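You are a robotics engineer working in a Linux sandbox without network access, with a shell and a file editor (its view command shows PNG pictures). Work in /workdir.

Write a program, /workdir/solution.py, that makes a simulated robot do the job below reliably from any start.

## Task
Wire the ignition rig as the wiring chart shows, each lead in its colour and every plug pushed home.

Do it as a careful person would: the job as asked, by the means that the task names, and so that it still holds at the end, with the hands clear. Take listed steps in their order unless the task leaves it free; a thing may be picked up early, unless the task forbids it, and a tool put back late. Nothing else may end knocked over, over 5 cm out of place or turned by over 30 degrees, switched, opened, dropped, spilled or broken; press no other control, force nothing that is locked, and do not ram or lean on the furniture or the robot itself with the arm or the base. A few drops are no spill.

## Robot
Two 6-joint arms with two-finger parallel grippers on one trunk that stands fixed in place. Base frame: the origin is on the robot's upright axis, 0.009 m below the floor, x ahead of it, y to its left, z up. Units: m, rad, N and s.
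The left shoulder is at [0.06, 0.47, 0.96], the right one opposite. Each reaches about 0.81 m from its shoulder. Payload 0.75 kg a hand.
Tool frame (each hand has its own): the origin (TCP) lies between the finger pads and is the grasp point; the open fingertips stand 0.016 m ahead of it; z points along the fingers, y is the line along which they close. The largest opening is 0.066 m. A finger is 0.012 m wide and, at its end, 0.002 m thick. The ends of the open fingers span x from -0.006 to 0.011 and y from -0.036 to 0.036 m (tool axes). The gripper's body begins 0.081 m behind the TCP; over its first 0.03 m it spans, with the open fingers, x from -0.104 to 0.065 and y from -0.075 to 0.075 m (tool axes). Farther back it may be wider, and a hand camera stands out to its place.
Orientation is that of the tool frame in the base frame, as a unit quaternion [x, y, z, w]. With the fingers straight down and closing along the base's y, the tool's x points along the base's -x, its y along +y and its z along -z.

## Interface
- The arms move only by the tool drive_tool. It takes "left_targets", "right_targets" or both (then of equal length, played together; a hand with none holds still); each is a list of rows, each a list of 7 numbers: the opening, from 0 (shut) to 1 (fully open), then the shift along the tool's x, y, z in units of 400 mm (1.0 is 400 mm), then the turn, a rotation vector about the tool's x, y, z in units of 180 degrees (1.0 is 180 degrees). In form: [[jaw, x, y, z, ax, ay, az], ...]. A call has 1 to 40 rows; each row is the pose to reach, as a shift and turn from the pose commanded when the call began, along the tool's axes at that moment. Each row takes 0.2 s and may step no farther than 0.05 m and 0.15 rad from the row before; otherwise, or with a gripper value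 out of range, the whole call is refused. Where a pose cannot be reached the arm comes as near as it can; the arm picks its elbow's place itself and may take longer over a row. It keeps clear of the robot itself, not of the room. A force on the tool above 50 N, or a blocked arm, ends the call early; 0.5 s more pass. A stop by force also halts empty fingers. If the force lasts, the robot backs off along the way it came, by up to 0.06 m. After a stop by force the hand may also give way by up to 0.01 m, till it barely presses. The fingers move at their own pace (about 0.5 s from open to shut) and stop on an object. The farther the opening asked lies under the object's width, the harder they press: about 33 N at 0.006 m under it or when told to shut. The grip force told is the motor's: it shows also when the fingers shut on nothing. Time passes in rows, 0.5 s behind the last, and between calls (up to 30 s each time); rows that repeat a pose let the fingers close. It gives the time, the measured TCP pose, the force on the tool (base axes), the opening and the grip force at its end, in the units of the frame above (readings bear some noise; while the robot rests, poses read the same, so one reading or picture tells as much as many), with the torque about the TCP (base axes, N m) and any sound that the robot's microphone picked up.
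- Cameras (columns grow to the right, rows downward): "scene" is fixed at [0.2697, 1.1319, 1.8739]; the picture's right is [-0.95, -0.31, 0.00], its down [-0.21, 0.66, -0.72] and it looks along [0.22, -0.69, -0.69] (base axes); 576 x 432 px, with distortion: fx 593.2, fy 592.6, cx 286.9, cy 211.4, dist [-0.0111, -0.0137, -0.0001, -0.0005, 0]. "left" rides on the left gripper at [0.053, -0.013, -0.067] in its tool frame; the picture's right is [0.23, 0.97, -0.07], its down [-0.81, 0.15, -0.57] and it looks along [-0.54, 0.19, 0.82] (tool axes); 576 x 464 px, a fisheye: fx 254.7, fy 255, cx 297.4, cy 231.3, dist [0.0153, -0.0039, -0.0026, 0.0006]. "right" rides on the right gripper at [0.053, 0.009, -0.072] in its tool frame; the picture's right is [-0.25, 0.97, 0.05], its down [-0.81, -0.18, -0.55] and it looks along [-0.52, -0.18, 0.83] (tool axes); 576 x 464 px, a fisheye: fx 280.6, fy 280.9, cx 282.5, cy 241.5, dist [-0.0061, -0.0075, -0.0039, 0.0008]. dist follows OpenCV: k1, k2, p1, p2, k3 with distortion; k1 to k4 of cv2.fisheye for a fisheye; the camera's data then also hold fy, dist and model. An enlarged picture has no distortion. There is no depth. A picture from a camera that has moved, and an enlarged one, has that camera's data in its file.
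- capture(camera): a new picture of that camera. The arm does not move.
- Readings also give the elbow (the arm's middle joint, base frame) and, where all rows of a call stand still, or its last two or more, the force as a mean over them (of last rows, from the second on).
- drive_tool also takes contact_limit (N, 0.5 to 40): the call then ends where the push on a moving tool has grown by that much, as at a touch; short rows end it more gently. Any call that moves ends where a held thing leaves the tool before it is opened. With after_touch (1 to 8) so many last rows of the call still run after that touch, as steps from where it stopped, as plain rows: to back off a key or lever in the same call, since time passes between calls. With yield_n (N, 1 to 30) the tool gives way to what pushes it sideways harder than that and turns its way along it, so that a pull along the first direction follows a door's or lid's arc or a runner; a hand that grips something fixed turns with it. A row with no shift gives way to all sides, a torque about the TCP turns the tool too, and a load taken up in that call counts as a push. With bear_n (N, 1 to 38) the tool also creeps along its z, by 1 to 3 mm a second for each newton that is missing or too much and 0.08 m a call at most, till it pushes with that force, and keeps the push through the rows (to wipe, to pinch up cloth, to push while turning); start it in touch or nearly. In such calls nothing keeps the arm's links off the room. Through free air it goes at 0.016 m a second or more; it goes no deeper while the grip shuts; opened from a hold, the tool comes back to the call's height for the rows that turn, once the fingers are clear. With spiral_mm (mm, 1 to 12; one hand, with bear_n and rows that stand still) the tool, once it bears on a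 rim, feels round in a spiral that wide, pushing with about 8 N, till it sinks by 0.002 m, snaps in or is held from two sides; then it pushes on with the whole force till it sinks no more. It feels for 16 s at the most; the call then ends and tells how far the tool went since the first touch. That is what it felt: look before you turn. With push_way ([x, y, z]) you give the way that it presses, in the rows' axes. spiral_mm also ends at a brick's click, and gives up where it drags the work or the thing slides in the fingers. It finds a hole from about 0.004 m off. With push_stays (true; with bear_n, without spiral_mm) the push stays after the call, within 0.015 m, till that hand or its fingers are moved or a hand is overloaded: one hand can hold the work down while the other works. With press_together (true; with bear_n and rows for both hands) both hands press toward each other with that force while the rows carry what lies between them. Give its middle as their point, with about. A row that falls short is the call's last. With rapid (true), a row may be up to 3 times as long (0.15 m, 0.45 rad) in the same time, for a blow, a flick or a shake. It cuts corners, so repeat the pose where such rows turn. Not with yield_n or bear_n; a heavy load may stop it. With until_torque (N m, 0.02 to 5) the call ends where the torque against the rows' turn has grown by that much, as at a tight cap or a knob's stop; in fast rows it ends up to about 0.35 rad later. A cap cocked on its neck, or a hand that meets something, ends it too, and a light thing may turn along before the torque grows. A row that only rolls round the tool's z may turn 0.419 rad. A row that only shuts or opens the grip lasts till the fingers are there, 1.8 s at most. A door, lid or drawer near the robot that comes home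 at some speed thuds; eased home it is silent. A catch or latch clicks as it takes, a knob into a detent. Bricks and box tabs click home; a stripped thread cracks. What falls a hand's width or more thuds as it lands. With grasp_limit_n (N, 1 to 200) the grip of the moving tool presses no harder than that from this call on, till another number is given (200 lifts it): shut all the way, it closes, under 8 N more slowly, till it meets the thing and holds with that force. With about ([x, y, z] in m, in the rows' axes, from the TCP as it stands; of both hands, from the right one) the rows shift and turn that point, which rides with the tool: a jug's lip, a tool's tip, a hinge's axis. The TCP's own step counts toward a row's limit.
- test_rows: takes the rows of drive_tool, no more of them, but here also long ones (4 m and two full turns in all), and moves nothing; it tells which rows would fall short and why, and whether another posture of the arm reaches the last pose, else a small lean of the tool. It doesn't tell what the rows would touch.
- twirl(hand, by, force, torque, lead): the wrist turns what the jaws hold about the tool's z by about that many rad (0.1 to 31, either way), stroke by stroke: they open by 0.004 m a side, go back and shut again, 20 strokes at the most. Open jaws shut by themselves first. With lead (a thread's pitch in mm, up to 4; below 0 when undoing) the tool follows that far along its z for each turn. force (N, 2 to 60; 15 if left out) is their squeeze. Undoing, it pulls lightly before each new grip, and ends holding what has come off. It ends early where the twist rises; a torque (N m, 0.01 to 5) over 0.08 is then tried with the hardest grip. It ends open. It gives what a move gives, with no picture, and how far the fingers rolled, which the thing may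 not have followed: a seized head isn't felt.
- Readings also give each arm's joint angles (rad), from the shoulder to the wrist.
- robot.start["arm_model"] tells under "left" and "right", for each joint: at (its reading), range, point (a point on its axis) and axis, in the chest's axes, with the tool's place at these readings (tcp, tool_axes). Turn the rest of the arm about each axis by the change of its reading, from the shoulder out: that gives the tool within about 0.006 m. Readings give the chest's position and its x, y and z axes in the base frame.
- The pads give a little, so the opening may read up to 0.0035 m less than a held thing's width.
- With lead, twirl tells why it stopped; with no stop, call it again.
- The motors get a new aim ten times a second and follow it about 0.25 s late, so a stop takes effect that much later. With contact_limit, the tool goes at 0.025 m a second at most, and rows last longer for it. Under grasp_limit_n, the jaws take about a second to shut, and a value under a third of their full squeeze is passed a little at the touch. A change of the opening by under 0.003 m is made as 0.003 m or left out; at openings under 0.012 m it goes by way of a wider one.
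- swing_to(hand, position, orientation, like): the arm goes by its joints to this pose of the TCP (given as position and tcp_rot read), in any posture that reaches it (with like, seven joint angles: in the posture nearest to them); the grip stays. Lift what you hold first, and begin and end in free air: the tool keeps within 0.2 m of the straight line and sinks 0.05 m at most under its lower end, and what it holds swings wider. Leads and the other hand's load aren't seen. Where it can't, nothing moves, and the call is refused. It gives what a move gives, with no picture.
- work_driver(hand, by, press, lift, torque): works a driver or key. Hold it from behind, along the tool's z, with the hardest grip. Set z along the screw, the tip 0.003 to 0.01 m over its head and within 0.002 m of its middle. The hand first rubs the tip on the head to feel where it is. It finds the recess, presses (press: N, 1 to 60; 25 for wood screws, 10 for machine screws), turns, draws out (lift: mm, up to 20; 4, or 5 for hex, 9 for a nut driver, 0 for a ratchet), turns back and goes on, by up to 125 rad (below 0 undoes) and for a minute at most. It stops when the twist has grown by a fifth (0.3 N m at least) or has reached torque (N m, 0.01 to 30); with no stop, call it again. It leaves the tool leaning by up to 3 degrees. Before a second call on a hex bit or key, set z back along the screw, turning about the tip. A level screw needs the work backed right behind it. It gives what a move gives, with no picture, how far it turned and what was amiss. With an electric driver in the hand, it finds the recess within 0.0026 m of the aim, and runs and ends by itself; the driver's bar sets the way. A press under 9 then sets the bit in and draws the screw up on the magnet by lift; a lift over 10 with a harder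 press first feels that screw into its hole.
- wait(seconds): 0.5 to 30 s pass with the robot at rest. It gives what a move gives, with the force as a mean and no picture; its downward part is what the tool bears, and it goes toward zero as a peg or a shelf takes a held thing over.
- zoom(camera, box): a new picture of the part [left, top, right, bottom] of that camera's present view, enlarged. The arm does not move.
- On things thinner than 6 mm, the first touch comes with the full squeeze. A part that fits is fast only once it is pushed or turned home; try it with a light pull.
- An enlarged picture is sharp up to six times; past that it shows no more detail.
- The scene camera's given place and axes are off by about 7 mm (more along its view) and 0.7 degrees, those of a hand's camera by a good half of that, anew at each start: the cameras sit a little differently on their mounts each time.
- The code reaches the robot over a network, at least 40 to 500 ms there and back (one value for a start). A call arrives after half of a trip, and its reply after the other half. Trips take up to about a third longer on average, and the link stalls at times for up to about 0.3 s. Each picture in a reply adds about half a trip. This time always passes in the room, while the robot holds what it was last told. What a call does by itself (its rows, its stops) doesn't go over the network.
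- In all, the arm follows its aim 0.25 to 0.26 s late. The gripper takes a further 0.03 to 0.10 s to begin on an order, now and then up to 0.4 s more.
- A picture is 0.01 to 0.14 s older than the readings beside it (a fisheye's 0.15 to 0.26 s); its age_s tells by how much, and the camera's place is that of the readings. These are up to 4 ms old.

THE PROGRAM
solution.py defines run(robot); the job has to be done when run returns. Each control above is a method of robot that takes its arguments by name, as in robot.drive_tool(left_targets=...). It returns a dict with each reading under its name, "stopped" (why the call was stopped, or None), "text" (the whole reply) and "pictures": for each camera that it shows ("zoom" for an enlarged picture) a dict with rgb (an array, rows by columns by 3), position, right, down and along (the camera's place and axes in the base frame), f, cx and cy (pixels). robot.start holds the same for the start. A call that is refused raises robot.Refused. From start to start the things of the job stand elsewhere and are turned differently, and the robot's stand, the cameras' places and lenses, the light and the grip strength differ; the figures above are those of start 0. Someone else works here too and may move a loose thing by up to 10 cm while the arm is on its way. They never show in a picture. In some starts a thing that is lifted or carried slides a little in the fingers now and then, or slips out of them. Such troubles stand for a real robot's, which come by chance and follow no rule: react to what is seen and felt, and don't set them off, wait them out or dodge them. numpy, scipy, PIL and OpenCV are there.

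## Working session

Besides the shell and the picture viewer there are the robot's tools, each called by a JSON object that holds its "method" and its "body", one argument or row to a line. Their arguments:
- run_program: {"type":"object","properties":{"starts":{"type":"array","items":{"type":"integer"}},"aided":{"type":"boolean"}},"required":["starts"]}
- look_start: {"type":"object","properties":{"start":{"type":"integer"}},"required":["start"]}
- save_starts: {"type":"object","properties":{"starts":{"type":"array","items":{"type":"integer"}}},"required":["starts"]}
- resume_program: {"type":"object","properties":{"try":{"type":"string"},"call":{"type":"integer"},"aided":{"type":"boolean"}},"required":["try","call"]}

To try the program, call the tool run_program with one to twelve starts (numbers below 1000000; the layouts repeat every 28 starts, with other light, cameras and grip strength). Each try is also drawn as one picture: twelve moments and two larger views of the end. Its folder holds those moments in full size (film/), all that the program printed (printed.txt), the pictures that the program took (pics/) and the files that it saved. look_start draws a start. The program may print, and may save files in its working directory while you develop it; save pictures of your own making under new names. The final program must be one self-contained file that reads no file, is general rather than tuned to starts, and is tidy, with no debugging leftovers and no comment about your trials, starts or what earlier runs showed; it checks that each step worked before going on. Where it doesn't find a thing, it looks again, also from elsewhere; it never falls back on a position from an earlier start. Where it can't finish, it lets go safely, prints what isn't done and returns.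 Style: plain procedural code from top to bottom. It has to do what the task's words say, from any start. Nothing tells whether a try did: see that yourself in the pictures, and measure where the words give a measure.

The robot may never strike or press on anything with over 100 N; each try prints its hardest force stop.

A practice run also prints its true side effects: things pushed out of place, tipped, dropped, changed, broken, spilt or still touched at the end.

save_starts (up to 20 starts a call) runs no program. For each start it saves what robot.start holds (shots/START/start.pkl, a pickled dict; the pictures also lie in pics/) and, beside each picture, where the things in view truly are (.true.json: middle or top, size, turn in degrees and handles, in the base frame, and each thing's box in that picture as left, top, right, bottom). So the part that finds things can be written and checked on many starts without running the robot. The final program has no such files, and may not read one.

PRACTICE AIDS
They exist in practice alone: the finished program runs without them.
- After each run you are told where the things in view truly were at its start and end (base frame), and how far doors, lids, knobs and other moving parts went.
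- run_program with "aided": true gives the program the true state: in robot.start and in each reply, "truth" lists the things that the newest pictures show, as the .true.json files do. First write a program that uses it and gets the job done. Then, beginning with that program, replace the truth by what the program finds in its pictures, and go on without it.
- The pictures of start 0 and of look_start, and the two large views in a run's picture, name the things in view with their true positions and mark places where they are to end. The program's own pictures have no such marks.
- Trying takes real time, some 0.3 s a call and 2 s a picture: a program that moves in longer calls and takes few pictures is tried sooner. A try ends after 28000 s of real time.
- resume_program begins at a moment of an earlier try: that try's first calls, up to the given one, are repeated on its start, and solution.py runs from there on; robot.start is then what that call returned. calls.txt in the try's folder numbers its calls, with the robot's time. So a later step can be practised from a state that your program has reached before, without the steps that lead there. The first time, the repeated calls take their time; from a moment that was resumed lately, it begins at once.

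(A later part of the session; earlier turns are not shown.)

```bash
cd /workdir; ls; wc -l src/*; cat src/10_head* src/20_arm*
```

```text
__pycache__
dev
pics
runs
shots
solution.py
src
start0
v
   107 src/10_head.py
   208 src/20_arm.py
   103 src/30_pictures.py
   202 src/40_rig.py
   273 src/50_plugs.py
   274 src/55_room.py
    83 src/60_setup.py
   390 src/70_handling.py
   209 src/80_plugging.py
    60 src/85_plan.py
   192 src/90_main.py
  2101 total
"""Wire the ignition rig as its chart shows.

The rig is found with the hand cameras and serves as the target on which both arms are calibrated.
Each lead is lifted by one plug, the other hand takes the plug that hangs down, and both plugs are
then steered into their sockets by sight and pushed home.
"""
import cv2
import numpy as np
from scipy.spatial.transform import Rotation

HANDS = ("left", "right")
OTHER = {"left": "right", "right": "left"}
SIDE = {"left": 1.0, "right": -1.0}
UP = np.array([0.0, 0.0, 1.0])

job = {}   # what is known of the rig and of the work done so far
arms = {}  # for each hand: its joints, its last command, its calibration and what it holds


class Trouble(Exception):
    """A step did not work."""


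# ---------------------------------------------------------------- geometry

def unit(v):
    v = np.asarray(v, float)
    return v / np.maximum(np.linalg.norm(v, axis=-1, keepdims=True), 1e-12)


def length(v):
    return np.linalg.norm(v, axis=-1)


def angle_between(a, b):
    return np.arccos(np.clip(np.sum(unit(a) * unit(b), axis=-1), -1, 1))


def about(axis, angle):
    """Rotation matrices about x, y or z (0, 1 or 2)."""
    angle = np.asarray(angle, float)
    i, j = (axis + 1) % 3, (axis + 2) % 3
    R = np.zeros(angle.shape + (3, 3))
    R[..., axis, axis] = 1
    R[..., i, i] = R[..., j, j] = np.cos(angle)
    R[..., j, i] = np.sin(angle)
    R[..., i, j] = -np.sin(angle)
    return R


def rotation(vector):
    return Rotation.from_rotvec(vector).as_matrix()


def turn_of(R):
    return Rotation.from_matrix(R).as_rotvec()


def axes(z, x):
    """Rotation matrices with this z axis and the x axis as near to x as it can be."""
    z = unit(z)
    y = unit(np.cross(z, x))
    return np.stack(np.broadcast_arrays(np.cross(y, z), y, z), axis=-1)


def pose(R, p):
    T = np.zeros(np.broadcast_shapes(np.shape(R)[:-2], np.shape(p)[:-1]) + (4, 4))
    T[..., :3, :3] = R
    T[..., :3, 3] = p
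    T[..., 3, 3] = 1
    return T


def shifted(T, by):
    return pose(T[..., :3, :3], T[..., :3, 3] + by)


def nudged(T, d):
    """The pose T moved by the shift d[:3] and the turn d[3:] in its own axes."""
    return T @ pose(rotation(d[..., 3:]), d[..., :3])


def gap(A, B):
    """The nudge that takes pose A to pose B."""
    D = np.linalg.inv(A) @ B
    turn = turn_of(D[..., :3, :3].reshape(-1, 3, 3)).reshape(D.shape[:-2] + (3,))
    return np.concatenate([D[..., :3, 3], turn], axis=-1)


def placed(T, points):
    """Points given in the frame or frames T."""
    points = np.asarray(points, float)
    if points.ndim == 1:
        return T[..., :3, :3] @ points + T[..., :3, 3]
    return points @ np.swapaxes(T[..., :3, :3], -1, -2) + T[..., None, :3, 3]


def heading(angle):
    return about(2, angle)[..., 0]


def slopes(function, x, step):
    """A function's value and its derivatives by each part of x."""
    value = function(x)
    return value, np.stack([(function(x + d) - value) / step for d in np.eye(len(x)) * step], axis=-1)


# ---------------------------------------------------------------- the arms' kinematics

UPPER_ARM, FOREARM, HAND_LENGTH, ARM_BEND = 0.30584, 0.3, 0.19975, 0.19596
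JOINTS = [0, 1, 3, 4, 5, 6]  # the readings' third joint is fixed


def chain(hand, q):
    """Elbow, wrist and tool pose at the joint angles q."""
    q = np.asarray(q, float)
    spin = -SIDE[hand]
    waist = about(2, spin * q[..., 0])
    elbow = arms[hand]["shoulder"] + (waist @ about(1, q[..., 1] + ARM_BEND))[..., 2] * UPPER_ARM
    fore = waist @ about(1, q[..., 1] + q[..., 2])
    wrist = elbow + fore[..., 2] * FOREARM
    R = fore @ about(2, spin * q[..., 3]) @ about(1, q[..., 4]) @ about(2, spin * q[..., 5])
    return elbow, wrist, pose(R, wrist + R[..., 2] * HAND_LENGTH)


def lean_of(hand, errors):
    """How the whole arm leans about its shoulder."""
    R = rotation([errors[6], errors[7], 0])
    return pose(R, arms[hand]["shoulder"] - R @ arms[hand]["shoulder"])


def tool_pose(hand, q=None, errors=None):
    """Where the tool truly is at the joint readings q."""
    q = arms[hand]["q"] if q is None else q
    errors = arms[hand]["errors"] if errors is None else errors
    return lean_of(hand, errors) @ chain(hand, q + errors[:6])[2]


def mount_of(hand, errors=None):
    """The camera's true pose in the tool frame."""
    errors = arms[hand]["errors"] if errors is None else errors
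    return nudged(arms[hand]["mount"], errors[8:])


def reach_for(hand, target, end):
    """The first three true joint angles that bring a point of the forearm's frame to the target."""
    target = target - arms[hand]["shoulder"]
    out = np.sqrt(np.maximum(target[..., 0] ** 2 + target[..., 1] ** 2 - end[..., 1] ** 2, 1e-4))
    waist = np.arctan2(target[..., 1], target[..., 0]) - np.arctan2(end[..., 1], out)
    link = np.hypot(end[..., 0], end[..., 2])
    far = np.minimum(np.hypot(out, target[..., 2]), UPPER_ARM + link - 0.002)
    slope = np.arctan2(out, target[..., 2])
    upper = slope - np.arccos(np.clip((UPPER_ARM ** 2 + far ** 2 - link ** 2) / (2 * UPPER_ARM * far), -1, 1))
    fore = slope + np.arccos(np.clip((link ** 2 + far ** 2 - UPPER_ARM ** 2) / (2 * link * far), -1, 1))
    fore = fore - np.arctan2(end[..., 0], end[..., 2])
    return np.stack([-SIDE[hand] * waist, upper - ARM_BEND, fore - upper + ARM_BEND], axis=-1)


def joints_for(hand, T):
    """The joint readings at which the tool truly has the pose T."""
    errors = arms[hand]["errors"]
    spin = -SIDE[hand]
    T = np.linalg.inv(lean_of(hand, errors)) @ T
    q = reach_for(hand, T[..., :3, 3] - HAND_LENGTH * T[..., :3, 2], UP * FOREARM)
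    M = np.swapaxes(about(2, spin * q[..., 0]) @ about(1, q[..., 1] + q[..., 2]), -1, -2) @ T[..., :3, :3]
    wrist = np.stack([spin * np.arctan2(M[..., 1, 2], M[..., 0, 2]), np.arccos(np.clip(M[..., 2, 2], -1, 1)),
                      spin * np.arctan2(M[..., 2, 1], -M[..., 2, 0])], axis=-1)
    return np.concatenate([q, wrist], axis=-1) - errors[:6]


def ease_of(hand, q):
    """How far (rad) a posture is from the joints' limits, a stretched arm and a straight wrist."""
    low, high = arms[hand]["range"].T
    ease = np.minimum(q - low, high - q).min(axis=-1) - 0.08
    return np.minimum(ease, np.minimum(q[..., 4] - 0.25, q[..., 2] - 0.42))


def way_between(hand, q0, q1, share):
    """Postures at these shares of the way: the TCP goes straight while the wrist's joints turn evenly."""
    errors = arms[hand]["errors"]
    share = np.asarray(share)[:, None]
    q = q0 + (q1 - q0) * share + errors[:6]
    start, end = chain(hand, np.array([q0, q1]) + errors[:6])[2][:, :3, 3]
    tcp = UP * FOREARM + (about(2, -SIDE[hand] * q[:, 3]) @ about(1, q[:, 4]))[..., 2] * HAND_LENGTH
    q[:, :3] = reach_for(hand, start + (end - start) * share, tcp)
    return np.clip(q - errors[:6], *(arms[hand]["range"] + [0.05, -0.05]).T)


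def joint_effects(hand, q):
    """The tool's shift and turn in base axes for each joint's turn (6 by 6)."""
    T = tool_pose(hand, q)
    local = gap(T, tool_pose(hand, q + np.eye(6) * 1e-5)).T / 1e-5
    return np.vstack([T[:3, :3] @ local[:3], T[:3, :3] @ local[3:]])


def sag_and_friction(hand, q):
    """How far (rad) each command has to lead its joint against the arm's weight and against friction."""
    elbow, wrist, T = chain(hand, q)
    out = heading(-SIDE[hand] * q[0])
    palm = wrist + T[:3, :3] @ [-0.012, 0, 0.09]
    fore = 0.38 * elbow + 0.62 * wrist
    on_elbow = (7.2 * (fore - elbow) + 7.8 * (palm - elbow)) @ out
    on_shoulder = on_elbow + 20.5 * (elbow - arms[hand]["shoulder"]) @ out
    on_roll = SIDE[hand] * 7.8 * unit(wrist - elbow) @ np.cross(palm - wrist, UP)
    sag = np.array([0, -2.7 * on_shoulder, -3.0 * on_elbow, -13 * on_roll, 0, 0])
    friction = np.array([4, 1.55 * abs(on_shoulder), 2.3 * abs(on_elbow), 3.5, 1.5, 4.5])
    return sag / 1000, friction / 1000


# ---------------------------------------------------------------- moving

JAW_SPAN = 0.066


def read_pose(reply, hand):
    return pose(Rotation.from_quat(reply[hand + "_tcp_rot"]).as_matrix(), reply[hand + "_position"])


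def take_readings(reply):
    """Keep a reply's readings; the joint angles are sharpened with the tool's pose."""
    weights = 1 / np.array([0.00012] * 3 + [0.0015] * 3)
    for hand in HANDS:
        q = np.array(reply[hand + "_joint angles"])[JOINTS]
        T = chain(hand, q)[2]
        J = gap(T, chain(hand, q + np.eye(6) * 1e-5)[2]).T / 1e-5 * weights[:, None]
        q += np.linalg.solve(J.T @ J + np.eye(6) / 0.0007 ** 2, J.T @ (gap(T, read_pose(reply, hand)) * weights))
        arms[hand].update(q=q, opening=reply[hand + "_opening"], force=np.array(reply[hand + "_wrist_force"]))
    job["heard"] = str(reply.get("heard", ""))
    return reply


def wait(seconds):
    return take_readings(job["robot"].wait(seconds=seconds))


def swing(hand, q):
    """Send the arm to a posture by an absolute order, so that its command is known from here on."""
    T = chain(hand, q)[2]
    take_readings(job["robot"].swing_to(
        hand=hand, position=T[:3, 3].tolist(), orientation=Rotation.from_matrix(T[:3, :3]).as_quat().tolist(),
        like=np.insert(q, 2, 0).tolist()))
    arms[hand].update(command=q, going=np.zeros(6))


def send(commands, **options):
    """Play lists of joint commands, for one hand or both, as rows."""
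    rows = {}
    for hand, postures in commands.items():
        arm = arms[hand]
        steps = gap(chain(hand, arm["command"])[2], chain(hand, postures)[2]) / ([0.4] * 3 + [np.pi] * 3)
        rows[hand + "_targets"] = [[min(arm["jaw"] / JAW_SPAN, 1.0), *step] for step in steps.tolist()]
    reply = take_readings(job["robot"].drive_tool(**rows, **options))
    for hand, postures in commands.items():
        arms[hand]["command"] = np.array(postures[-1])
    lost = [hand for hand in holders() if arms[hand]["opening"] < 0.55 * arms[hand]["holds"]["opening"]]
    for hand in lost:
        arms[hand]["holds"] = None
    if reply["stopped"]:
        for hand in commands:
            swing(hand, arms[hand]["q"] + sag_and_friction(hand, arms[hand]["q"])[0])
        raise Trouble("the arm was stopped: %s" % reply["stopped"])
    if lost:
        raise Trouble("a plug has left the %s hand" % lost[0])


def led(hand, way):
    """The commands under which the soft joints follow a way."""
    arm = arms[hand]
    commands = []
    for before, q in zip([arm["q"], *way], way):
        arm["going"] = np.clip(arm["going"] + (q - before) / 0.0008, -1, 1)
        sag, friction = sag_and_friction(hand, q)
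        commands.append(q + sag + arm["trim"][0] + (friction + arm["trim"][1]) * arm["going"])
    return commands


def move(goals, pace=1.0):
    """Take one hand or both to these postures, starting and ending gently."""
    starts = {hand: arms[hand]["q"] for hand in goals}
    count = 1
    for hand, goal in goals.items():
        T = chain(hand, way_between(hand, starts[hand], goal, np.linspace(0, 1, 21)))[2]
        steps = gap(T[:-1], T[1:]) * 20
        need = max(length(steps[:, :3]).max() / 0.022, length(steps[:, 3:]).max() / 0.075) / pace
        count = max(count, int(np.ceil(max(need, 2 * np.sqrt(need)))))
    legs = int(np.ceil(count / 40))
    t = np.linspace(0, 1, int(np.ceil(count / legs)) + 1)[1:]
    for leg in range(legs):
        share = (leg + t * t * (3 - 2 * t)) / legs
        send({hand: led(hand, way_between(hand, starts[hand], goal, share)) for hand, goal in goals.items()})
    for hand, goal in goals.items():
        arm = arms[hand]
        if length(gap(tool_pose(hand), tool_pose(hand, goal))[:3]) > 0.02:
            swing(hand, arm["q"] + sag_and_friction(hand, arm["q"])[0])
            raise Trouble("the %s arm fell short" % hand)
        short = np.clip(goal - arm["q"], -0.006, 0.006)
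        arm["trim"] = np.clip(arm["trim"] * 0.97 + [0.25 * short, 0.2 * short * arm["going"]], -0.007, 0.007)


def move_to(hand, T, within=None, pace=1.0):
    """Take the tool to a pose; with a tolerance, correct until the readings are that near."""
    q = joints_for(hand, T)
    if ease_of(hand, q) < -0.06:
        raise Trouble("a pose is out of the %s arm's reach" % hand)
    for _ in range(5):
        move({hand: q}, pace)
        if within is None or length(tool_pose(hand)[:3, 3] - T[:3, 3]) < within:
            break


def set_jaw(hand, opening, **options):
    arms[hand]["jaw"] = opening
    send({hand: [arms[hand]["command"]] * 2}, **options)
```

```bash
cd /workdir; cat src/30_pictures.py src/40_rig.py
```

```text
# ---------------------------------------------------------------- pictures

def given_pose(picture):
    R = np.stack([picture["right"], picture["down"], picture["along"]], axis=1)
    return pose(Rotation.from_matrix(R).as_matrix(), picture["position"])


def look(hand, target, spread):
    """An undistorted picture toward a point; spread is the tangent of half the picture's angle."""
    lens = arms[hand]["lens"]
    camera = tool_pose(hand) @ mount_of(hand)
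    ahead = placed(np.linalg.inv(camera), target)
    middle = ahead[:2] / max(ahead[2], 0.5 * length(ahead))
    size = np.array(lens["rgb"].shape[1::-1])
    half = np.full(2, spread * 0.7)
    centre = unit(middle) * np.arctan(length(middle))
    for _ in range(20):  # the box in the fisheye whose corners span the wanted square
        corners = centre + half * np.array([[-1, -1], [-1, 1], [1, -1], [1, 1]])
        flat = unit(corners) * np.tan(np.minimum(length(corners), 1.2))[:, None]
        half = half * (2 * spread / np.ptp(flat, axis=0)) ** 0.4
        centre = centre + 0.25 * (middle - (flat.min(axis=0) + flat.max(axis=0)) / 2)
    low = np.clip((centre - half) * lens["f"] + [lens["cx"], lens["cy"]], 0, size - 40)
    high = np.clip((centre + half) * lens["f"] + [lens["cx"], lens["cy"]], low + 40, size)
    picture = job["robot"].zoom(camera=hand, box=[int(v) for v in (*low, *high)])["pictures"]["zoom"]
    return prepared(dict(rgb=picture["rgb"], f=picture["f"], centre=np.array([picture["cx"], picture["cy"]]) - 0.3,
                         pose=camera, hand=hand, q=arms[hand]["q"],
                         hands=[(np.linalg.inv(tool_pose(h)) @ camera, arms[h]["opening"]) for h in HANDS]))


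def prepared(view):
    """Add the smoothed picture and its edge field (edge strength times the doubled edge angle)."""
    view["smooth"] = cv2.GaussianBlur(view["rgb"].astype(np.float32), (0, 0), 0.7)
    gx, gy = (cv2.Sobel(view["smooth"], -1, *order, scale=0.125) for order in ((1, 0), (0, 1)))
    xx, yy, xy = (gx * gx).sum(axis=2), (gy * gy).sum(axis=2), (gx * gy).sum(axis=2)
    strength = np.sqrt(xx + yy)
    view["field"] = np.dstack([xx - yy, 2 * xy]) / (strength * (strength + 12) + 1e-6)[..., None]
    return view


def pixels(view, points, camera=None):
    local = placed(np.linalg.inv(view["pose"] if camera is None else camera), points)
    return local[..., :2] / np.maximum(local[..., 2:], 1e-3) * view["f"] + view["centre"]


def inside(view, uv, margin=2):
    return np.all((uv > margin) & (uv < np.array(view["rgb"].shape[1::-1]) - 1 - margin), axis=-1)


def sample(image, uv, border=cv2.BORDER_REPLICATE):
    return cv2.remap(image, np.clip(uv, -3e4, 3e4).astype(np.float32), None, cv2.INTER_LINEAR, borderMode=border)


def outline(view, points, tangents):
    """The pixels of points on an edge and the edge's normals in the picture."""
    uv = pixels(view, points)
    along = unit(pixels(view, points + tangents * 1e-5) - uv)
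    return uv, along[:, ::-1] * [1, -1]


def outline_scores(view, uv, normals, reach):
    """How well an outline meets edges for each shift up to reach (columns, rows)."""
    ru, rv = reach
    field = cv2.split(cv2.copyMakeBorder(view["field"], rv, rv, ru, ru, cv2.BORDER_CONSTANT))
    scores = np.zeros((2 * rv + 1, 2 * ru + 1), np.float32)
    for (u, v), (a, b) in zip(np.rint(uv).astype(int), normals):
        for part, share in zip(field, (a * a - b * b, 2 * a * b)):
            cv2.scaleAdd(part[v:v + 2 * rv + 1, u:u + 2 * ru + 1], share, scores, scores)
    return scores / len(uv)


def peaks(scores, least, count, apart=5):
    """Columns and rows of the highest local maxima."""
    rows, columns = np.nonzero((scores >= cv2.dilate(scores, np.ones((apart, apart)))) & (scores > least))
    best = np.argsort(-scores[rows, columns])[:count]
    return np.stack([columns[best], rows[best]], axis=1)


def edges_near(view, uv, normals, reach):
    """The offset along each normal to the clearest edge within reach, and that edge's strength."""
    t = np.arange(-np.ceil(2 * reach) - 2, np.ceil(2 * reach) + 3) / 2
    colours = cv2.remap(view["smooth"], (uv[:, None] + normals[:, None] * t[:, None]).astype(np.float32), None,
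                        cv2.INTER_CUBIC, borderMode=cv2.BORDER_REPLICATE)
    change = colours[:, 2:] - colours[:, :-2]
    slope = length(2 * change - change.mean(axis=2, keepdims=True))
    middle = slope[:, 1:-1] * (slope[:, 1:-1] >= np.maximum(slope[:, :-2], slope[:, 2:]))
    at = (middle / (middle + 15) * (1 - 0.4 * (t[2:-2] / reach) ** 2)).argmax(axis=1) + 1
    before, top, after = (slope[np.arange(len(uv)), at + k] for k in (-1, 0, 1))
    between = np.clip(0.5 * (before - after) / np.minimum(before - 2 * top + after, -1e-3), -1, 1)
    return t[at + 1] + between * 0.5, top * (top >= np.maximum(before, after))


def outline_shift(view, uv, normals):
    """The small shift that lays a closed outline on its edges, and how well it then fits."""
    shift = np.zeros(3)
    A = np.column_stack([normals, np.ones(len(uv))])
    for reach, slack in ((2, 1.5), (1.5, 0.7), (1.5, 0.4)):
        offset, strength = edges_near(view, uv + shift[:2] + normals * shift[2], normals, reach)
        weight = np.minimum(strength / 12, 1) / np.hypot(1, offset / slack)
        B = A.T * weight ** 2
        shift += np.linalg.solve(B @ A + np.eye(3) * 0.1, B @ offset)
    return shift[:2], weight.mean()


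# ---------------------------------------------------------------- the rig
# The rig's frame lies on the bench under the middle of the row of cylinders, with x away from the
# distributor and y toward cylinder 1. Its measures are those of a rig of size 1.

SOCKETS = {name: np.array(place) / 1000 for name, place in {
    "cylinder 1": (0, 132, 108), "cylinder 2": (0, 44, 108), "cylinder 3": (0, -44, 108),
    "cylinder 4": (0, -132, 108), "far left tower": (-126.4, -24.1, 132), "far right tower": (-126.4, -68.1, 132),
    "near left tower": (-170.4, -24.1, 132), "near right tower": (-170.4, -68.1, 132),
    "centre tower": (-148.4, -46.1, 138.1), "coil tower": (-136.2, 71.6, 142.2), "coil plus": (-162.8, 94.1, 133),
    "coil minus": (-162.8, 49.1, 133), "feed": (-148.3, 158.6, 88), "points": (-148.3, -117.7, 88)}.items()}
WIRING = [("red", "cylinder 1", "far left tower"), ("red", "cylinder 2", "near left tower"),
          ("red", "cylinder 3", "far right tower"), ("red", "cylinder 4", "near right tower"),
          ("blue", "coil tower", "centre tower"), ("green", "points", "coil minus"), ("yellow", "feed", "coil plus")]
HOLES = {"long": 0.0063, "short": 0.0043, "bullet": 0.003}


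def plug_for(socket):
    return "long" if "cylinder" in socket else "short" if "tower" in socket else "bullet"


def lead_of(socket):
    """The colour of a socket's lead, and the socket at its other end."""
    return next((colour, b if socket == a else a) for colour, a, b in WIRING if socket in (a, b))


def ring(radius, count=32):
    out = heading(np.arange(count) * 2 * np.pi / count)
    return out * radius, np.cross(UP, out)


def polygon(corners, count):
    sides = np.roll(corners, -1, axis=0) - corners
    share = (np.arange(count)[:, None] + 1) / (count + 1)
    return (corners[:, None] + sides[:, None] * share).reshape(-1, 3), np.repeat(unit(sides), count, axis=0)


def oblong(a, b):
    return polygon(np.array([[a, b, 0], [-a, b, 0], [-a, -b, 0], [a, -b, 0]]), 8)


# Flat marks by which the rig is seen: name, middle, outline and how exact (m) each is.
MARKS = [(name, place, ring(HOLES[plug_for(name)]), 0.0001) for name, place in SOCKETS.items()]
MARKS += [("label", (0, 0.1627 - 0.088 * k, 0.104), oblong(0.0131, 0.0101), 0.0001) for k in range(4)]
MARKS += [("label", (-0.1463, -0.0123, 0.1136), oblong(0.0068, 0.0054), 0.0001),
          ("label", (-0.181, 0.1586, 0.0726), oblong(0.0071, 0.0202), 0.0001)]
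MARKS += [("bolt", (x, y, 0.0227), polygon(ring(0.006, 6)[0], 4), 0.0007) for x in (-0.0744, -0.2003)
          for y in (-0.1903, 0.1903)]
MARKS += [("bolt", (x, 0.082 * k, 0.1144), polygon(ring(0.005, 6)[0], 4), 0.0007) for x in (-0.046, 0.046)
          for k in range(-2, 3)]

JOINT_PLAY = np.array([0.014, 0.002, 0.002, 0.004, 0.004, 0.004])
ERROR_SPREAD = np.array([0.02] * 3 + [0.06] * 3 + [0.005] * 2 + [0.004] * 3 + [0.007] * 3)
RIG_SPREAD = np.array([0.02, 0.02, 0.015, 0.05, 0.05])


def rig_frame(rig=None):
    x, y, z, yaw, size = job["rig"] if rig is None else rig
    return pose(about(2, yaw) * size, [x, y, z])


def on_rig(points):
    return placed(rig_frame(), points)


def bench():
    return job["rig"][2]


def size():
    return job["rig"][4]


def camera_spread(view):
    """The covariance of a calibrated camera's pose."""
    hand, q = view["hand"], view["q"]
    J = gap(tool_pose(hand, q) @ mount_of(hand), tool_pose(hand, q + np.diag(JOINT_PLAY) * 0.01) @ mount_of(hand))
    return J.T @ J * 1e4 + np.diag([0.0007] * 3 + [0.001] * 3) ** 2


def find_marks(view, spread):
    """Candidates for the marks in view: place, pixel, score, exactness (px) and the mark's number."""
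    found = []
    for number, (name, middle, (points, tangents), exact) in enumerate(MARKS):
        place = on_rig(middle)
        sight = place - view["pose"][:3, 3]
        if name in job["plugged"] or unit(sight)[2] > -0.2 or unit(sight) @ view["pose"][:3, 2] < 0.3:
            continue
        uv, normals = outline(view, on_rig(points + middle), tangents @ rig_frame()[:3, :3].T)
        if not inside(view, uv).all() or np.ptp(uv, axis=0).max() < 7:
            continue
        pixel, J = slopes(lambda d: pixels(view, place, nudged(view["pose"], d)), np.zeros(6), 1e-5)
        reach = np.clip(2.5 * np.sqrt(np.diag(J @ spread @ J.T)) + 3, 0, 150).astype(int)
        scores = outline_scores(view, uv, normals, reach)
        for peak in peaks(scores, 0.25, 3 if reach.max() > 8 else 1):
            shift, fit = outline_shift(view, uv + peak - reach, normals)
            if fit > 0.45:
                found.append((place, pixel + peak - reach + shift, scores[peak[1], peak[0]],
                              np.hypot(0.3, exact * view["f"] / length(sight)), number))
    return [np.array(column) for column in zip(*found)]


def agreeing_marks(misses, J, scores, exact, numbers, spread):
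    """The best set of candidates that one camera pose explains, gathered greedily from several seeds."""
    best, best_gain = [], 0
    noise = np.eye(2) * exact[:, None, None] ** 2
    for seed in np.argsort(-scores)[:12]:
        d, P, chosen, total = np.zeros(6), spread, [], 0
        while True:
            S = J @ P @ np.swapaxes(J, 1, 2) + noise
            miss = misses - J @ d
            unlikely = np.einsum("ni,nij,nj->n", miss, np.linalg.inv(S), miss)
            gain = 16 * scores - 0.5 * unlikely - 0.5 * np.log(np.linalg.det(S))
            gain[np.isin(numbers, numbers[chosen]) | (unlikely > 12)] = -99
            k = gain.argmax() if chosen else seed
            if chosen and gain[k] < 0:
                break
            K = P @ J[k].T @ np.linalg.inv(S[k])
            d, P, total = d + K @ miss[k], P - K @ J[k] @ P, total + gain[k]
            chosen.append(k)
        if total > best_gain:
            best, best_gain = chosen, total
    return best


def locate(view, spread=None):
    """Correct a view's camera pose by the rig's marks; gives the names of the marks that were used."""
    spread = camera_spread(view) if spread is None else spread
    start, search = view["pose"], spread
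    for slack in (2.5, 0.5):
        candidates = find_marks(view, search)
        if candidates:
            places, uv, scores, exact, numbers = candidates
            expected, J = slopes(lambda d: pixels(view, places, nudged(view["pose"], d)), np.zeros(6), 1e-5)
            chosen = agreeing_marks(uv - expected, J, scores, exact + slack, numbers, search)
        if not candidates or not chosen:
            view["pose"] = start
            return []
        d = gap(start, view["pose"])
        for _ in range(5):
            expected, J = slopes(lambda d: pixels(view, places[chosen], nudged(start, d)), d, 1e-5)
            miss = uv[chosen] - expected
            weight = 1 / (exact[chosen] ** 2 + np.minimum(length(miss), 6) ** 2 / 3)
            sureness = np.einsum("n,nia,nib->ab", weight, J, J)
            search = np.linalg.inv(sureness + np.linalg.inv(spread))
            d = d + search @ (np.einsum("n,nia,ni->a", weight, J, miss) - np.linalg.solve(spread, d))
        view.update(pose=nudged(start, d), sureness=sureness)
        search = np.linalg.inv(sureness / 25 + np.linalg.inv(spread))
    return [MARKS[k][0] for k in numbers[chosen]]


def spot_rig(view):
    """The rig's rough place and turn, from its two blue covers."""
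    cell = 0.004
    X, Y = np.meshgrid(np.arange(0.25, 0.95, cell), np.arange(-0.5, 0.5, cell), indexing="ij")
    colour = sample(view["smooth"], pixels(view, np.dstack([X, Y, X * 0 + bench() + 0.105])), cv2.BORDER_CONSTANT)
    blue = np.clip((colour[..., 2] - colour[..., 0]) / (colour.sum(axis=2) + 60), -0.02, 0.15)
    u, v = np.mgrid[-60:61, -60:61] * cell
    found = []
    for yaw in np.radians(np.arange(-60, 61, 2)):
        x, y = np.abs(u * np.cos(yaw) + v * np.sin(yaw)), np.abs(v * np.cos(yaw) - u * np.sin(yaw))
        covers, around = (x > 0.03) & (x < 0.06) & (y < 0.167), (x < 0.09) & (y < 0.2)
        scores = cv2.filter2D(blue, -1, (covers - around * covers.sum() / around.sum()).astype(np.float32))
        found.append((scores.max(), X.flat[scores.argmax()], Y.flat[scores.argmax()], yaw))
    _, x, y, yaw = max(found)
    return np.array([x, y, bench(), yaw, 1.0])


def camera_on_rig(hand, q, unknowns):
    """The camera's pose in the frame of a rig of size 1, for the unknowns of the calibration."""
    errors = unknowns[5:19] if hand == "left" else unknowns[19:]
    T = np.linalg.inv(rig_frame(unknowns[:5])) @ tool_pose(hand, q, errors) @ mount_of(hand, errors)
    return pose(T[..., :3, :3] * unknowns[4], T[..., :3, 3])


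def calibrate(view):
    """Add a view of the rig to the fit of the rig's place and size and of both arms' errors."""
    hand = view["hand"]
    x = np.concatenate([job["rig"], arms["left"]["errors"], arms["right"]["errors"]])
    expected, before = camera_on_rig(hand, view["q"], x), view["pose"]
    _, J = slopes(lambda x: gap(expected, camera_on_rig(hand, view["q"], x)), x, 1e-6)
    if len(locate(view, camera_spread(view) + 1.5 * J @ job["doubt"] @ J.T)) < 10:
        return False
    noise = camera_spread(view) / 4 + np.linalg.inv(view["sureness"])
    job["sightings"].append((hand, view["q"], nudged(expected, gap(before, view["pose"]) / ([size()] * 3 + [1] * 3)),
                             np.linalg.inv(np.linalg.cholesky(noise))))
    groups = [(h, *map(np.array, zip(*[s[1:] for s in job["sightings"] if s[0] == h])))
              for h in HANDS if any(s[0] == h for s in job["sightings"])]

    def misses(x):
        return np.concatenate([np.einsum("nij,nj->ni", W, gap(seen, camera_on_rig(h, q, x)))
                               for h, q, seen, W in groups])

    prior = 1 / np.concatenate([RIG_SPREAD, ERROR_SPREAD, ERROR_SPREAD]) ** 2
    for round_ in range(4):
        miss, J = slopes(misses, x, 1e-6)
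        weight = 1 / (1 + (length(miss) / 4) ** 2 * (round_ > 0))
        job["doubt"] = np.linalg.inv(np.einsum("n,nia,nib->ab", weight, J, J) + np.diag(prior))
        x = x - job["doubt"] @ (np.einsum("n,nia,ni->a", weight, J, miss) + prior * (x - np.pad(job["spotted"], (0, 28))))
    job["rig"], arms["left"]["errors"], arms["right"]["errors"] = x[:5], x[5:19], x[19:]
    return True
```

```bash
cd /workdir; cat src/50_plugs.py
```

```text
# ---------------------------------------------------------------- seeing plugs
# A plug's frame has its origin at the tip of the pin and its z axis pointing out of the pin.

PLUGS = {kind: dict(zip(("pin", "pin radius", "length", "radius", "end radius"), np.array(measures) / 1000))
         for kind, measures in {"long": (27.65, 5.87, 60.45, 11.65, 4.75), "short": (14.25, 3.77, 49.3, 9.0, 4.8),
                                "bullet": (12.2, 2.5, 41.1, 8.15, 3.25)}.items()}
PADS = np.array([0.0025, 0, 0.004])  # the middle of the pads in the tool frame
# Each colour's hue and how far that may be off, in degrees, and its least saturation.
TINTS = {"red": (1, 16, 0.36), "blue": (220, 18, 0.3), "yellow": (50, 16, 0.52), "green": (125, 35, 0.27)}
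COLOURS = {"long": ["red"], "short": ["red", "blue"], "bullet": ["yellow", "green"]}


def measure(kind, name):
    return PLUGS[kind][name] * size()


def profile(kind):
    """The corners of a plug's outline: how far each lies behind the tip, and its radius."""
    pin, pin_radius, end, radius, end_radius = PLUGS[kind].values()
    grooves = [(pin + 0.0042 + 0.00255 * k, radius - 0.00062 * (k % 2)) for k in range(7)]
    return size() * np.array([(0, 0), (1e-6, pin_radius / 2), (0.00205, pin_radius), (pin, pin_radius),
                              (pin + 1e-6, radius - 0.0007), (pin + 0.001, radius), *grooves, (end - 0.0081, radius),
                              (end, end_radius), (end + 1e-6, end_radius - 0.0013), (end + 1e-5, end_radius - 0.0013)])


def silhouette(kind, eye, step):
    """Points and tangents of a plug's outline as seen from eye, all in the plug's frame."""
    back, radius = profile(kind).T
    away, toward = np.hypot(eye[0], eye[1]), np.arctan2(eye[1], eye[0])
    flare = np.diff(radius) / np.diff(back)
    limb = (radius[:-1] - flare * (back[:-1] + eye[2])) / away  # a face is seen where cos(angle) > limb
    at = np.arange(step / 2, back[-1], step)
    face = np.searchsorted(back, at) - 1
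    at, face = (np.tile(v[np.abs(limb[face]) < 1], 2) for v in (at, face))
    out = heading(toward + np.arccos(limb[face]) * np.repeat([1, -1], len(at) // 2))
    points = [out * np.interp(at, back, radius)[:, None] - UP * at[:, None]]
    tangents = [out * flare[face, None] - UP]
    for k in range(1, len(back) - 1):
        angle = np.linspace(-np.pi, np.pi, int(2 * np.pi * radius[k] / step) + 4, endpoint=False)
        seen_before, seen_after = np.cos(angle) > limb[k - 1], np.cos(angle) > limb[k]
        rim = (seen_before != seen_after) & (flare[k] < flare[k - 1])
        if max(abs(flare[k - 1]), abs(flare[k])) < 100:
            rim &= np.abs(np.cos(angle)) < 0.6
        out = heading(toward + angle[rim | (seen_before & seen_after & (flare[k] - flare[k - 1] > 100))])
        points.append(out * radius[k] - UP * back[k])
        tangents.append(np.cross(UP, out))
    points, tangents = np.vstack(points), np.vstack(tangents)
    ray = points[:, None] + unit(eye - points)[:, None] * np.arange(0.001, 0.03, 0.001)[:, None]
    room = length(ray[..., :2]) - np.interp(-ray[..., 2], back, radius, left=0)
    seen = room.min(axis=1) > -0.00005
    return points[seen], tangents[seen]


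def behind_fingers(view, points):
    """Which points the fingers of either hand hide in a view."""
    hidden = np.zeros(len(points), bool)
    for camera, opening in view["hands"]:
        rays = placed(camera @ np.linalg.inv(view["pose"]), points) - camera[:3, 3]
        for pad in (opening / 2 + 0.0005, -opening / 2 - 0.0005):
            share = (pad - camera[1, 3]) / (rays[:, 1] + 1e-12)
            x, _, z = (camera[:3, 3] + rays * share[:, None]).T
            hidden |= (share > 0) & (share < 1) & (np.abs(z + 0.03) < 0.047) & (np.abs(x - 0.002) < 0.016 - 0.37 * z)
    return hidden


def sunk(points):
    """Which points lie within a socket."""
    offsets = points[:, None] - on_rig(np.array(list(SOCKETS.values())))
    return np.any((length(offsets[..., :2]) < 0.0075) & (offsets[..., 2] < 0.001), axis=1)


def plug_outline(view, kind, T, step):
    points, tangents = silhouette(kind, placed(np.linalg.inv(T), view["pose"][:3, 3]), step)
    uv, normals = outline(view, placed(T, points), tangents @ T[:3, :3].T)
    keep = inside(view, uv) & ~behind_fingers(view, placed(T, points)) & ~sunk(placed(T, points))
    return points[keep], uv[keep], normals[keep]


def fit_plug(view, kind, T, spread, reach=0.003, expected=None):
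    """Lay a plug's outline on the edges in a view; gives its pose and the share of the outline that fits."""
    expected = T if expected is None else expected
    prior = np.linalg.inv(spread)
    for round_, narrowing in enumerate((1, 1, 0.8, 0.6, 0.45, 0.3, 0.2, 0.1, 0, 0)):
        per_metre = view["f"] / length(T[:3, 3] - view["pose"][:3, 3])
        points, uv, normals = plug_outline(view, kind, T, np.clip(2 / per_metre, 0.0006, 0.0012))
        if len(uv) < 30:
            return T, 0.0
        if round_ == 0:
            span = max(int(reach * per_metre), 2)
            scores = cv2.GaussianBlur(outline_scores(view, uv, normals, [span] * 2), (0, 0), min(reach, 0.005) * per_metre / 8)
            offset, weight = normals @ (np.array(cv2.minMaxLoc(scores)[3]) - span), 1 / span
        else:
            span = max(min(reach, 0.003) * narrowing * per_metre, 2)
            offset, strength = edges_near(view, uv, normals, span)
            weight = np.minimum(strength / 8, 1) / (1 + (offset / (0.5 * span)) ** 2) ** 2 / (0.5 * span) ** 2
        _, J = slopes(lambda d: np.sum(pixels(view, placed(nudged(T, d), points)) * normals, axis=1), np.zeros(6), 1e-6)
        T = nudged(T, np.linalg.solve(prior + (J.T * weight) @ J, prior @ gap(T, expected) + (J.T * weight) @ offset))
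    return T, np.mean((np.abs(offset) < 0.6 + 0.0001 * per_metre) * np.clip(strength / 4 - 0.5, 0, 1))


def spread_of(T, shift, turn):
    """The covariance of a pose, in its own axes, from spreads along and about the base's axes."""
    R = np.kron(np.eye(2), T[:3, :3])
    return R.T @ np.diag(np.concatenate([np.broadcast_to(shift, 3), np.broadcast_to(turn, 3)]) ** 2) @ R


def has_tint(rgb, name):
    """Which pixels have the colour of this name."""
    hue, saturation, value = cv2.split(cv2.cvtColor(rgb / 255, cv2.COLOR_RGB2HSV))
    if name == "black":
        return (saturation < 0.3) & (value < 0.55)
    middle, off, least = TINTS[name]
    return (np.abs((hue - middle + 180) % 360 - 180) < off) & (saturation > least)


def colour_of(view, kind, T):
    """The colour of a plug's lead, or None if the colours are not those of such a plug."""
    end = measure(kind, "length")
    behind = np.linspace([measure(kind, "pin") + 0.005, end + 0.004], [end - 0.008, end + 0.011], 7)
    rgb = np.median(sample(view["smooth"], pixels(view, placed(T, -UP * behind[..., None]))), axis=0, keepdims=True)
    return next((colour for colour in COLOURS[kind]
                 if has_tint(rgb, colour if kind == "bullet" else "black")[0, 0] and has_tint(rgb, colour)[0, 1]), None)


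def turned_view(view, R, f):
    """The same picture as a camera with the axes R and the focal length f would have taken it."""
    rays = np.array([[*((np.array(corner) * view["rgb"].shape[1::-1] - view["centre"]) / view["f"]), 1]
                     for corner in ((0, 0), (0, 1), (1, 0), (1, 1))]) @ view["pose"][:3, :3].T @ R
    corners = np.clip(rays[:, :2] / np.maximum(rays[:, 2:], 0.01), -1.3, 1.3) * f
    columns, rows = np.maximum(np.ptp(corners, axis=0).astype(int), 100)
    grid = np.dstack([*np.meshgrid(np.arange(columns), np.arange(rows)), np.full((rows, columns), f)])
    uv = pixels(view, (grid + [*corners.min(axis=0), 0]) @ R.T + view["pose"][:3, 3])
    rgb = sample(cv2.GaussianBlur(view["rgb"], (0, 0), 0.45 * view["f"] / f), uv)
    turned = prepared(dict(rgb=rgb, f=f, centre=-corners.min(axis=0), pose=pose(R, view["pose"][:3, 3])))
    turned["field"] *= inside(view, uv)[..., None]
    return turned


def likely_plugs(flat, kind, colours, guesses, count):
    """Slide each guessed pose across a view; gives the plugs that meet the right colours and the most edges."""
    reach = np.array(flat["rgb"].shape[1::-1]) // 2
    lead, body = (np.pad(sum(has_tint(flat["smooth"], name) for name in names), reach[::-1, None]).astype(np.float32)
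                  for names in (colours, colours if kind == "bullet" else ["black"]))
    lead, body = cv2.dilate(lead, np.ones((3, 3))), cv2.blur(body, (5, 5)) ** 0.5
    behind = np.array([measure(kind, "pin") + 0.007, measure(kind, "length") - 0.012, measure(kind, "length") + 0.008])
    found = []
    for T in guesses:
        points, tangents = silhouette(kind, placed(np.linalg.inv(T), flat["pose"][:3, 3]), 0.002)
        uv, normals = outline(flat, placed(T, points), tangents @ T[:3, :3].T)
        middle = np.rint(uv.mean(axis=0))
        probes = np.rint(pixels(flat, placed(T, -UP * behind[:, None])) - middle + reach).astype(int)
        if not inside(flat, np.vstack([uv - middle + reach, probes])).all():
            continue
        scores = outline_scores(flat, uv - middle + reach, normals, reach)
        for mask, (u, v) in zip((body, body, lead), probes):
            scores *= mask[v:v + scores.shape[0], u:u + scores.shape[1]]
        depth = placed(np.linalg.inv(flat["pose"]), placed(T, points.mean(axis=0)))[2]
        for peak in peaks(scores, 0.12, 5, 9):
            found.append((scores[peak[1], peak[0]] * length(uv - middle).mean() ** 0.35, peak,
                          shifted(T, flat["pose"][:3, :2] @ (peak - middle) * depth / flat["f"])))
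    chosen = []
    for _, peak, T in sorted(found, key=lambda item: -item[0]):
        if len(chosen) < count and sum(length(peak - other) < 10 for other, _ in chosen) < 3 and not seems_seated(flat, T):
            chosen.append((peak, T))
    return [dict(kind=kind, pose=T) for _, T in chosen]


def grip_point(plug):
    return placed(plug["pose"], -UP * (measure(plug["kind"], "pin") + measure(plug["kind"], "length") - 0.004) / 2)


def refit(view, plug, shift, turn, reach):
    """A plug as it is seen in a view, if its pose was known to within this shift and turn."""
    T, fit = fit_plug(view, plug["kind"], plug["pose"], spread_of(plug["pose"], shift, turn), reach)
    return dict(plug, pose=T, fit=fit)


def refit_freely(view, plug):
    """A plug that does not fit well may do so when it leans or is farther off."""
    T, fit = fit_free(view, plug["kind"], plug["pose"], 0.015) if plug["fit"] < 0.8 else (None, 0)
    return dict(plug, pose=T, fit=fit) if fit > plug["fit"] + 0.08 else plug


def confirmed(view, candidates, colours):
    """Those of some roughly fitted plugs that are really there, the clearest first."""
    def in_line(a, b):
        return length(np.cross(grip_point(a) - eye, unit(grip_point(b) - eye))) < 0.013

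    eye, plugs = view["pose"][:3, 3], []
    for plug in sorted(candidates, key=lambda plug: -plug["fit"]):
        if plug["fit"] > 0.35 and not any(in_line(plug, other) and other["fit"] > 0.8 for other in plugs):
            plug = refit_freely(view, plug)
            plug["colour"] = colour_of(view, plug["kind"], plug["pose"])
            if plug["colour"] in colours and plug["fit"] > max([0.6] + [other["fit"] for other in plugs if in_line(plug, other)]):
                plugs = [other for other in plugs if not in_line(plug, other)] + [plug]
    return sorted(plugs, key=lambda plug: -plug["fit"])


def plugs_on_bench(view, near):
    """The plugs that lie on the bench in a view from above."""
    eye = view["pose"][:3, 3]
    flat = turned_view(view, axes(-UP, view["pose"][:3, 0]), (eye[2] - bench()) / 0.0015)
    candidates = []
    for kind in PLUGS:
        below = np.array([near[0], near[1], bench() + measure(kind, "radius") - 0.001])
        guesses = [pose(axes(way, UP), below + way * 0.025) for way in heading(np.radians(np.arange(0, 360, 9)))]
        candidates += likely_plugs(flat, kind, COLOURS[kind], guesses, 14)
    return confirmed(view, [refit(view, plug, (0.01, 0.01, 0.005), (0.08, 0.08, 0.2), 0.004) for plug in candidates], LEADS)


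def plugs_near(view, kind, colour, near):
    """The plugs of one kind and colour that hang, lean or lie in any way near a place."""
    eye = view["pose"][:3, 3]
    R = axes(near - eye, view["pose"][:3, 0])
    flat = turned_view(view, R, min(length(near - eye) / 0.0014, view["f"]))
    ways = [R @ unit(heading(turn) + UP * away) for turn in np.radians(np.arange(0, 360, 10)) for away in (-0.8, -0.2, 0.5, 1.1)]
    guesses = [pose(axes(way, R[:, 2]), eye + (near - eye) * 1.13 ** k + way * 0.025)
               for way in ways if way[2] < 0.3 for k in range(-4, 4)]
    return confirmed(view, [refit(view, plug, 0.03, 0.3, 0.003) for plug in likely_plugs(flat, kind, [colour], guesses, 16)], [colour])


def seat_of(socket):
    """The pose of a plug that is home in a socket."""
    return pose(axes(-UP, [1, 0, 0]), on_rig(SOCKETS[socket]) - UP * measure(plug_for(socket), "pin"))


def seems_seated(view, T):
    """Whether what looks like a plug at T may be one that stands in a socket."""
    eye = view["pose"][:3, 3]
    sight = unit(placed(T, -UP * 0.03) - eye)
    return any(length(np.cross(on_rig(SOCKETS[name]) + UP * 0.015 - eye, sight)) < 0.016 for name in job["plugged"])


def pivoted(T, point, axis, angles):
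    R = rotation(np.outer(angles, axis))
    return pose(R, point - R @ point) @ T


def best_fit(views, kind, starts, spread, reach):
    """Fit a plug from one start after another, the expected pose first, until it fits well."""
    best = starts[0], 0.0
    for start in starts:
        for view in views:
            T, fit = fit_plug(view, kind, start, spread, reach, starts[0])
            if fit > 0.4:
                T, fit = fit_plug(view, kind, T, spread, 0.001, starts[0])
            miss = gap(starts[0], T)
            fit -= 0.003 * miss @ np.linalg.solve(spread, miss)
            if fit > best[1]:
                best = T, fit
        if best[1] > 0.78:
            break
    return best


def fit_free(view, kind, T, reach):
    """Fit a plug that nothing holds, from several leans and distances, which one view tells least well."""
    middle = placed(T, -UP * 0.025)
    sight = unit(middle - view["pose"][:3, 3])
    starts = [shifted(leaning, sight * farther) for farther in (0, -0.6 * reach, 0.6 * reach)
              for leaning in pivoted(T, middle, unit(np.cross(T[:3, 2], sight)), (0, -0.12, 0.12))]
    return best_fit([view], kind, starts, spread_of(T, reach, 0.2), reach)


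def fit_held(view, hand, T, play, pivot):
    """Fit the plug in a hand, which may have squeezed it narrower and let it slide and pivot between the pads."""
    tool = tool_pose(hand)
    squeezed = dict(view, pose=tool @ np.diag([1, 1 / 0.94, 1, 1]) @ np.linalg.inv(tool) @ view["pose"])
    starts = pivoted(T, placed(tool, PADS), tool[:3, 1], pivot * np.array([0, -0.6, 0.6, -1.2, 1.2, -2, 2]))
    spread = spread_of(np.linalg.inv(tool) @ T, play, (0.03, pivot, 0.03))
    return best_fit([squeezed, view], arms[hand]["holds"]["kind"], starts, spread, 1.5 * np.max(play))
```

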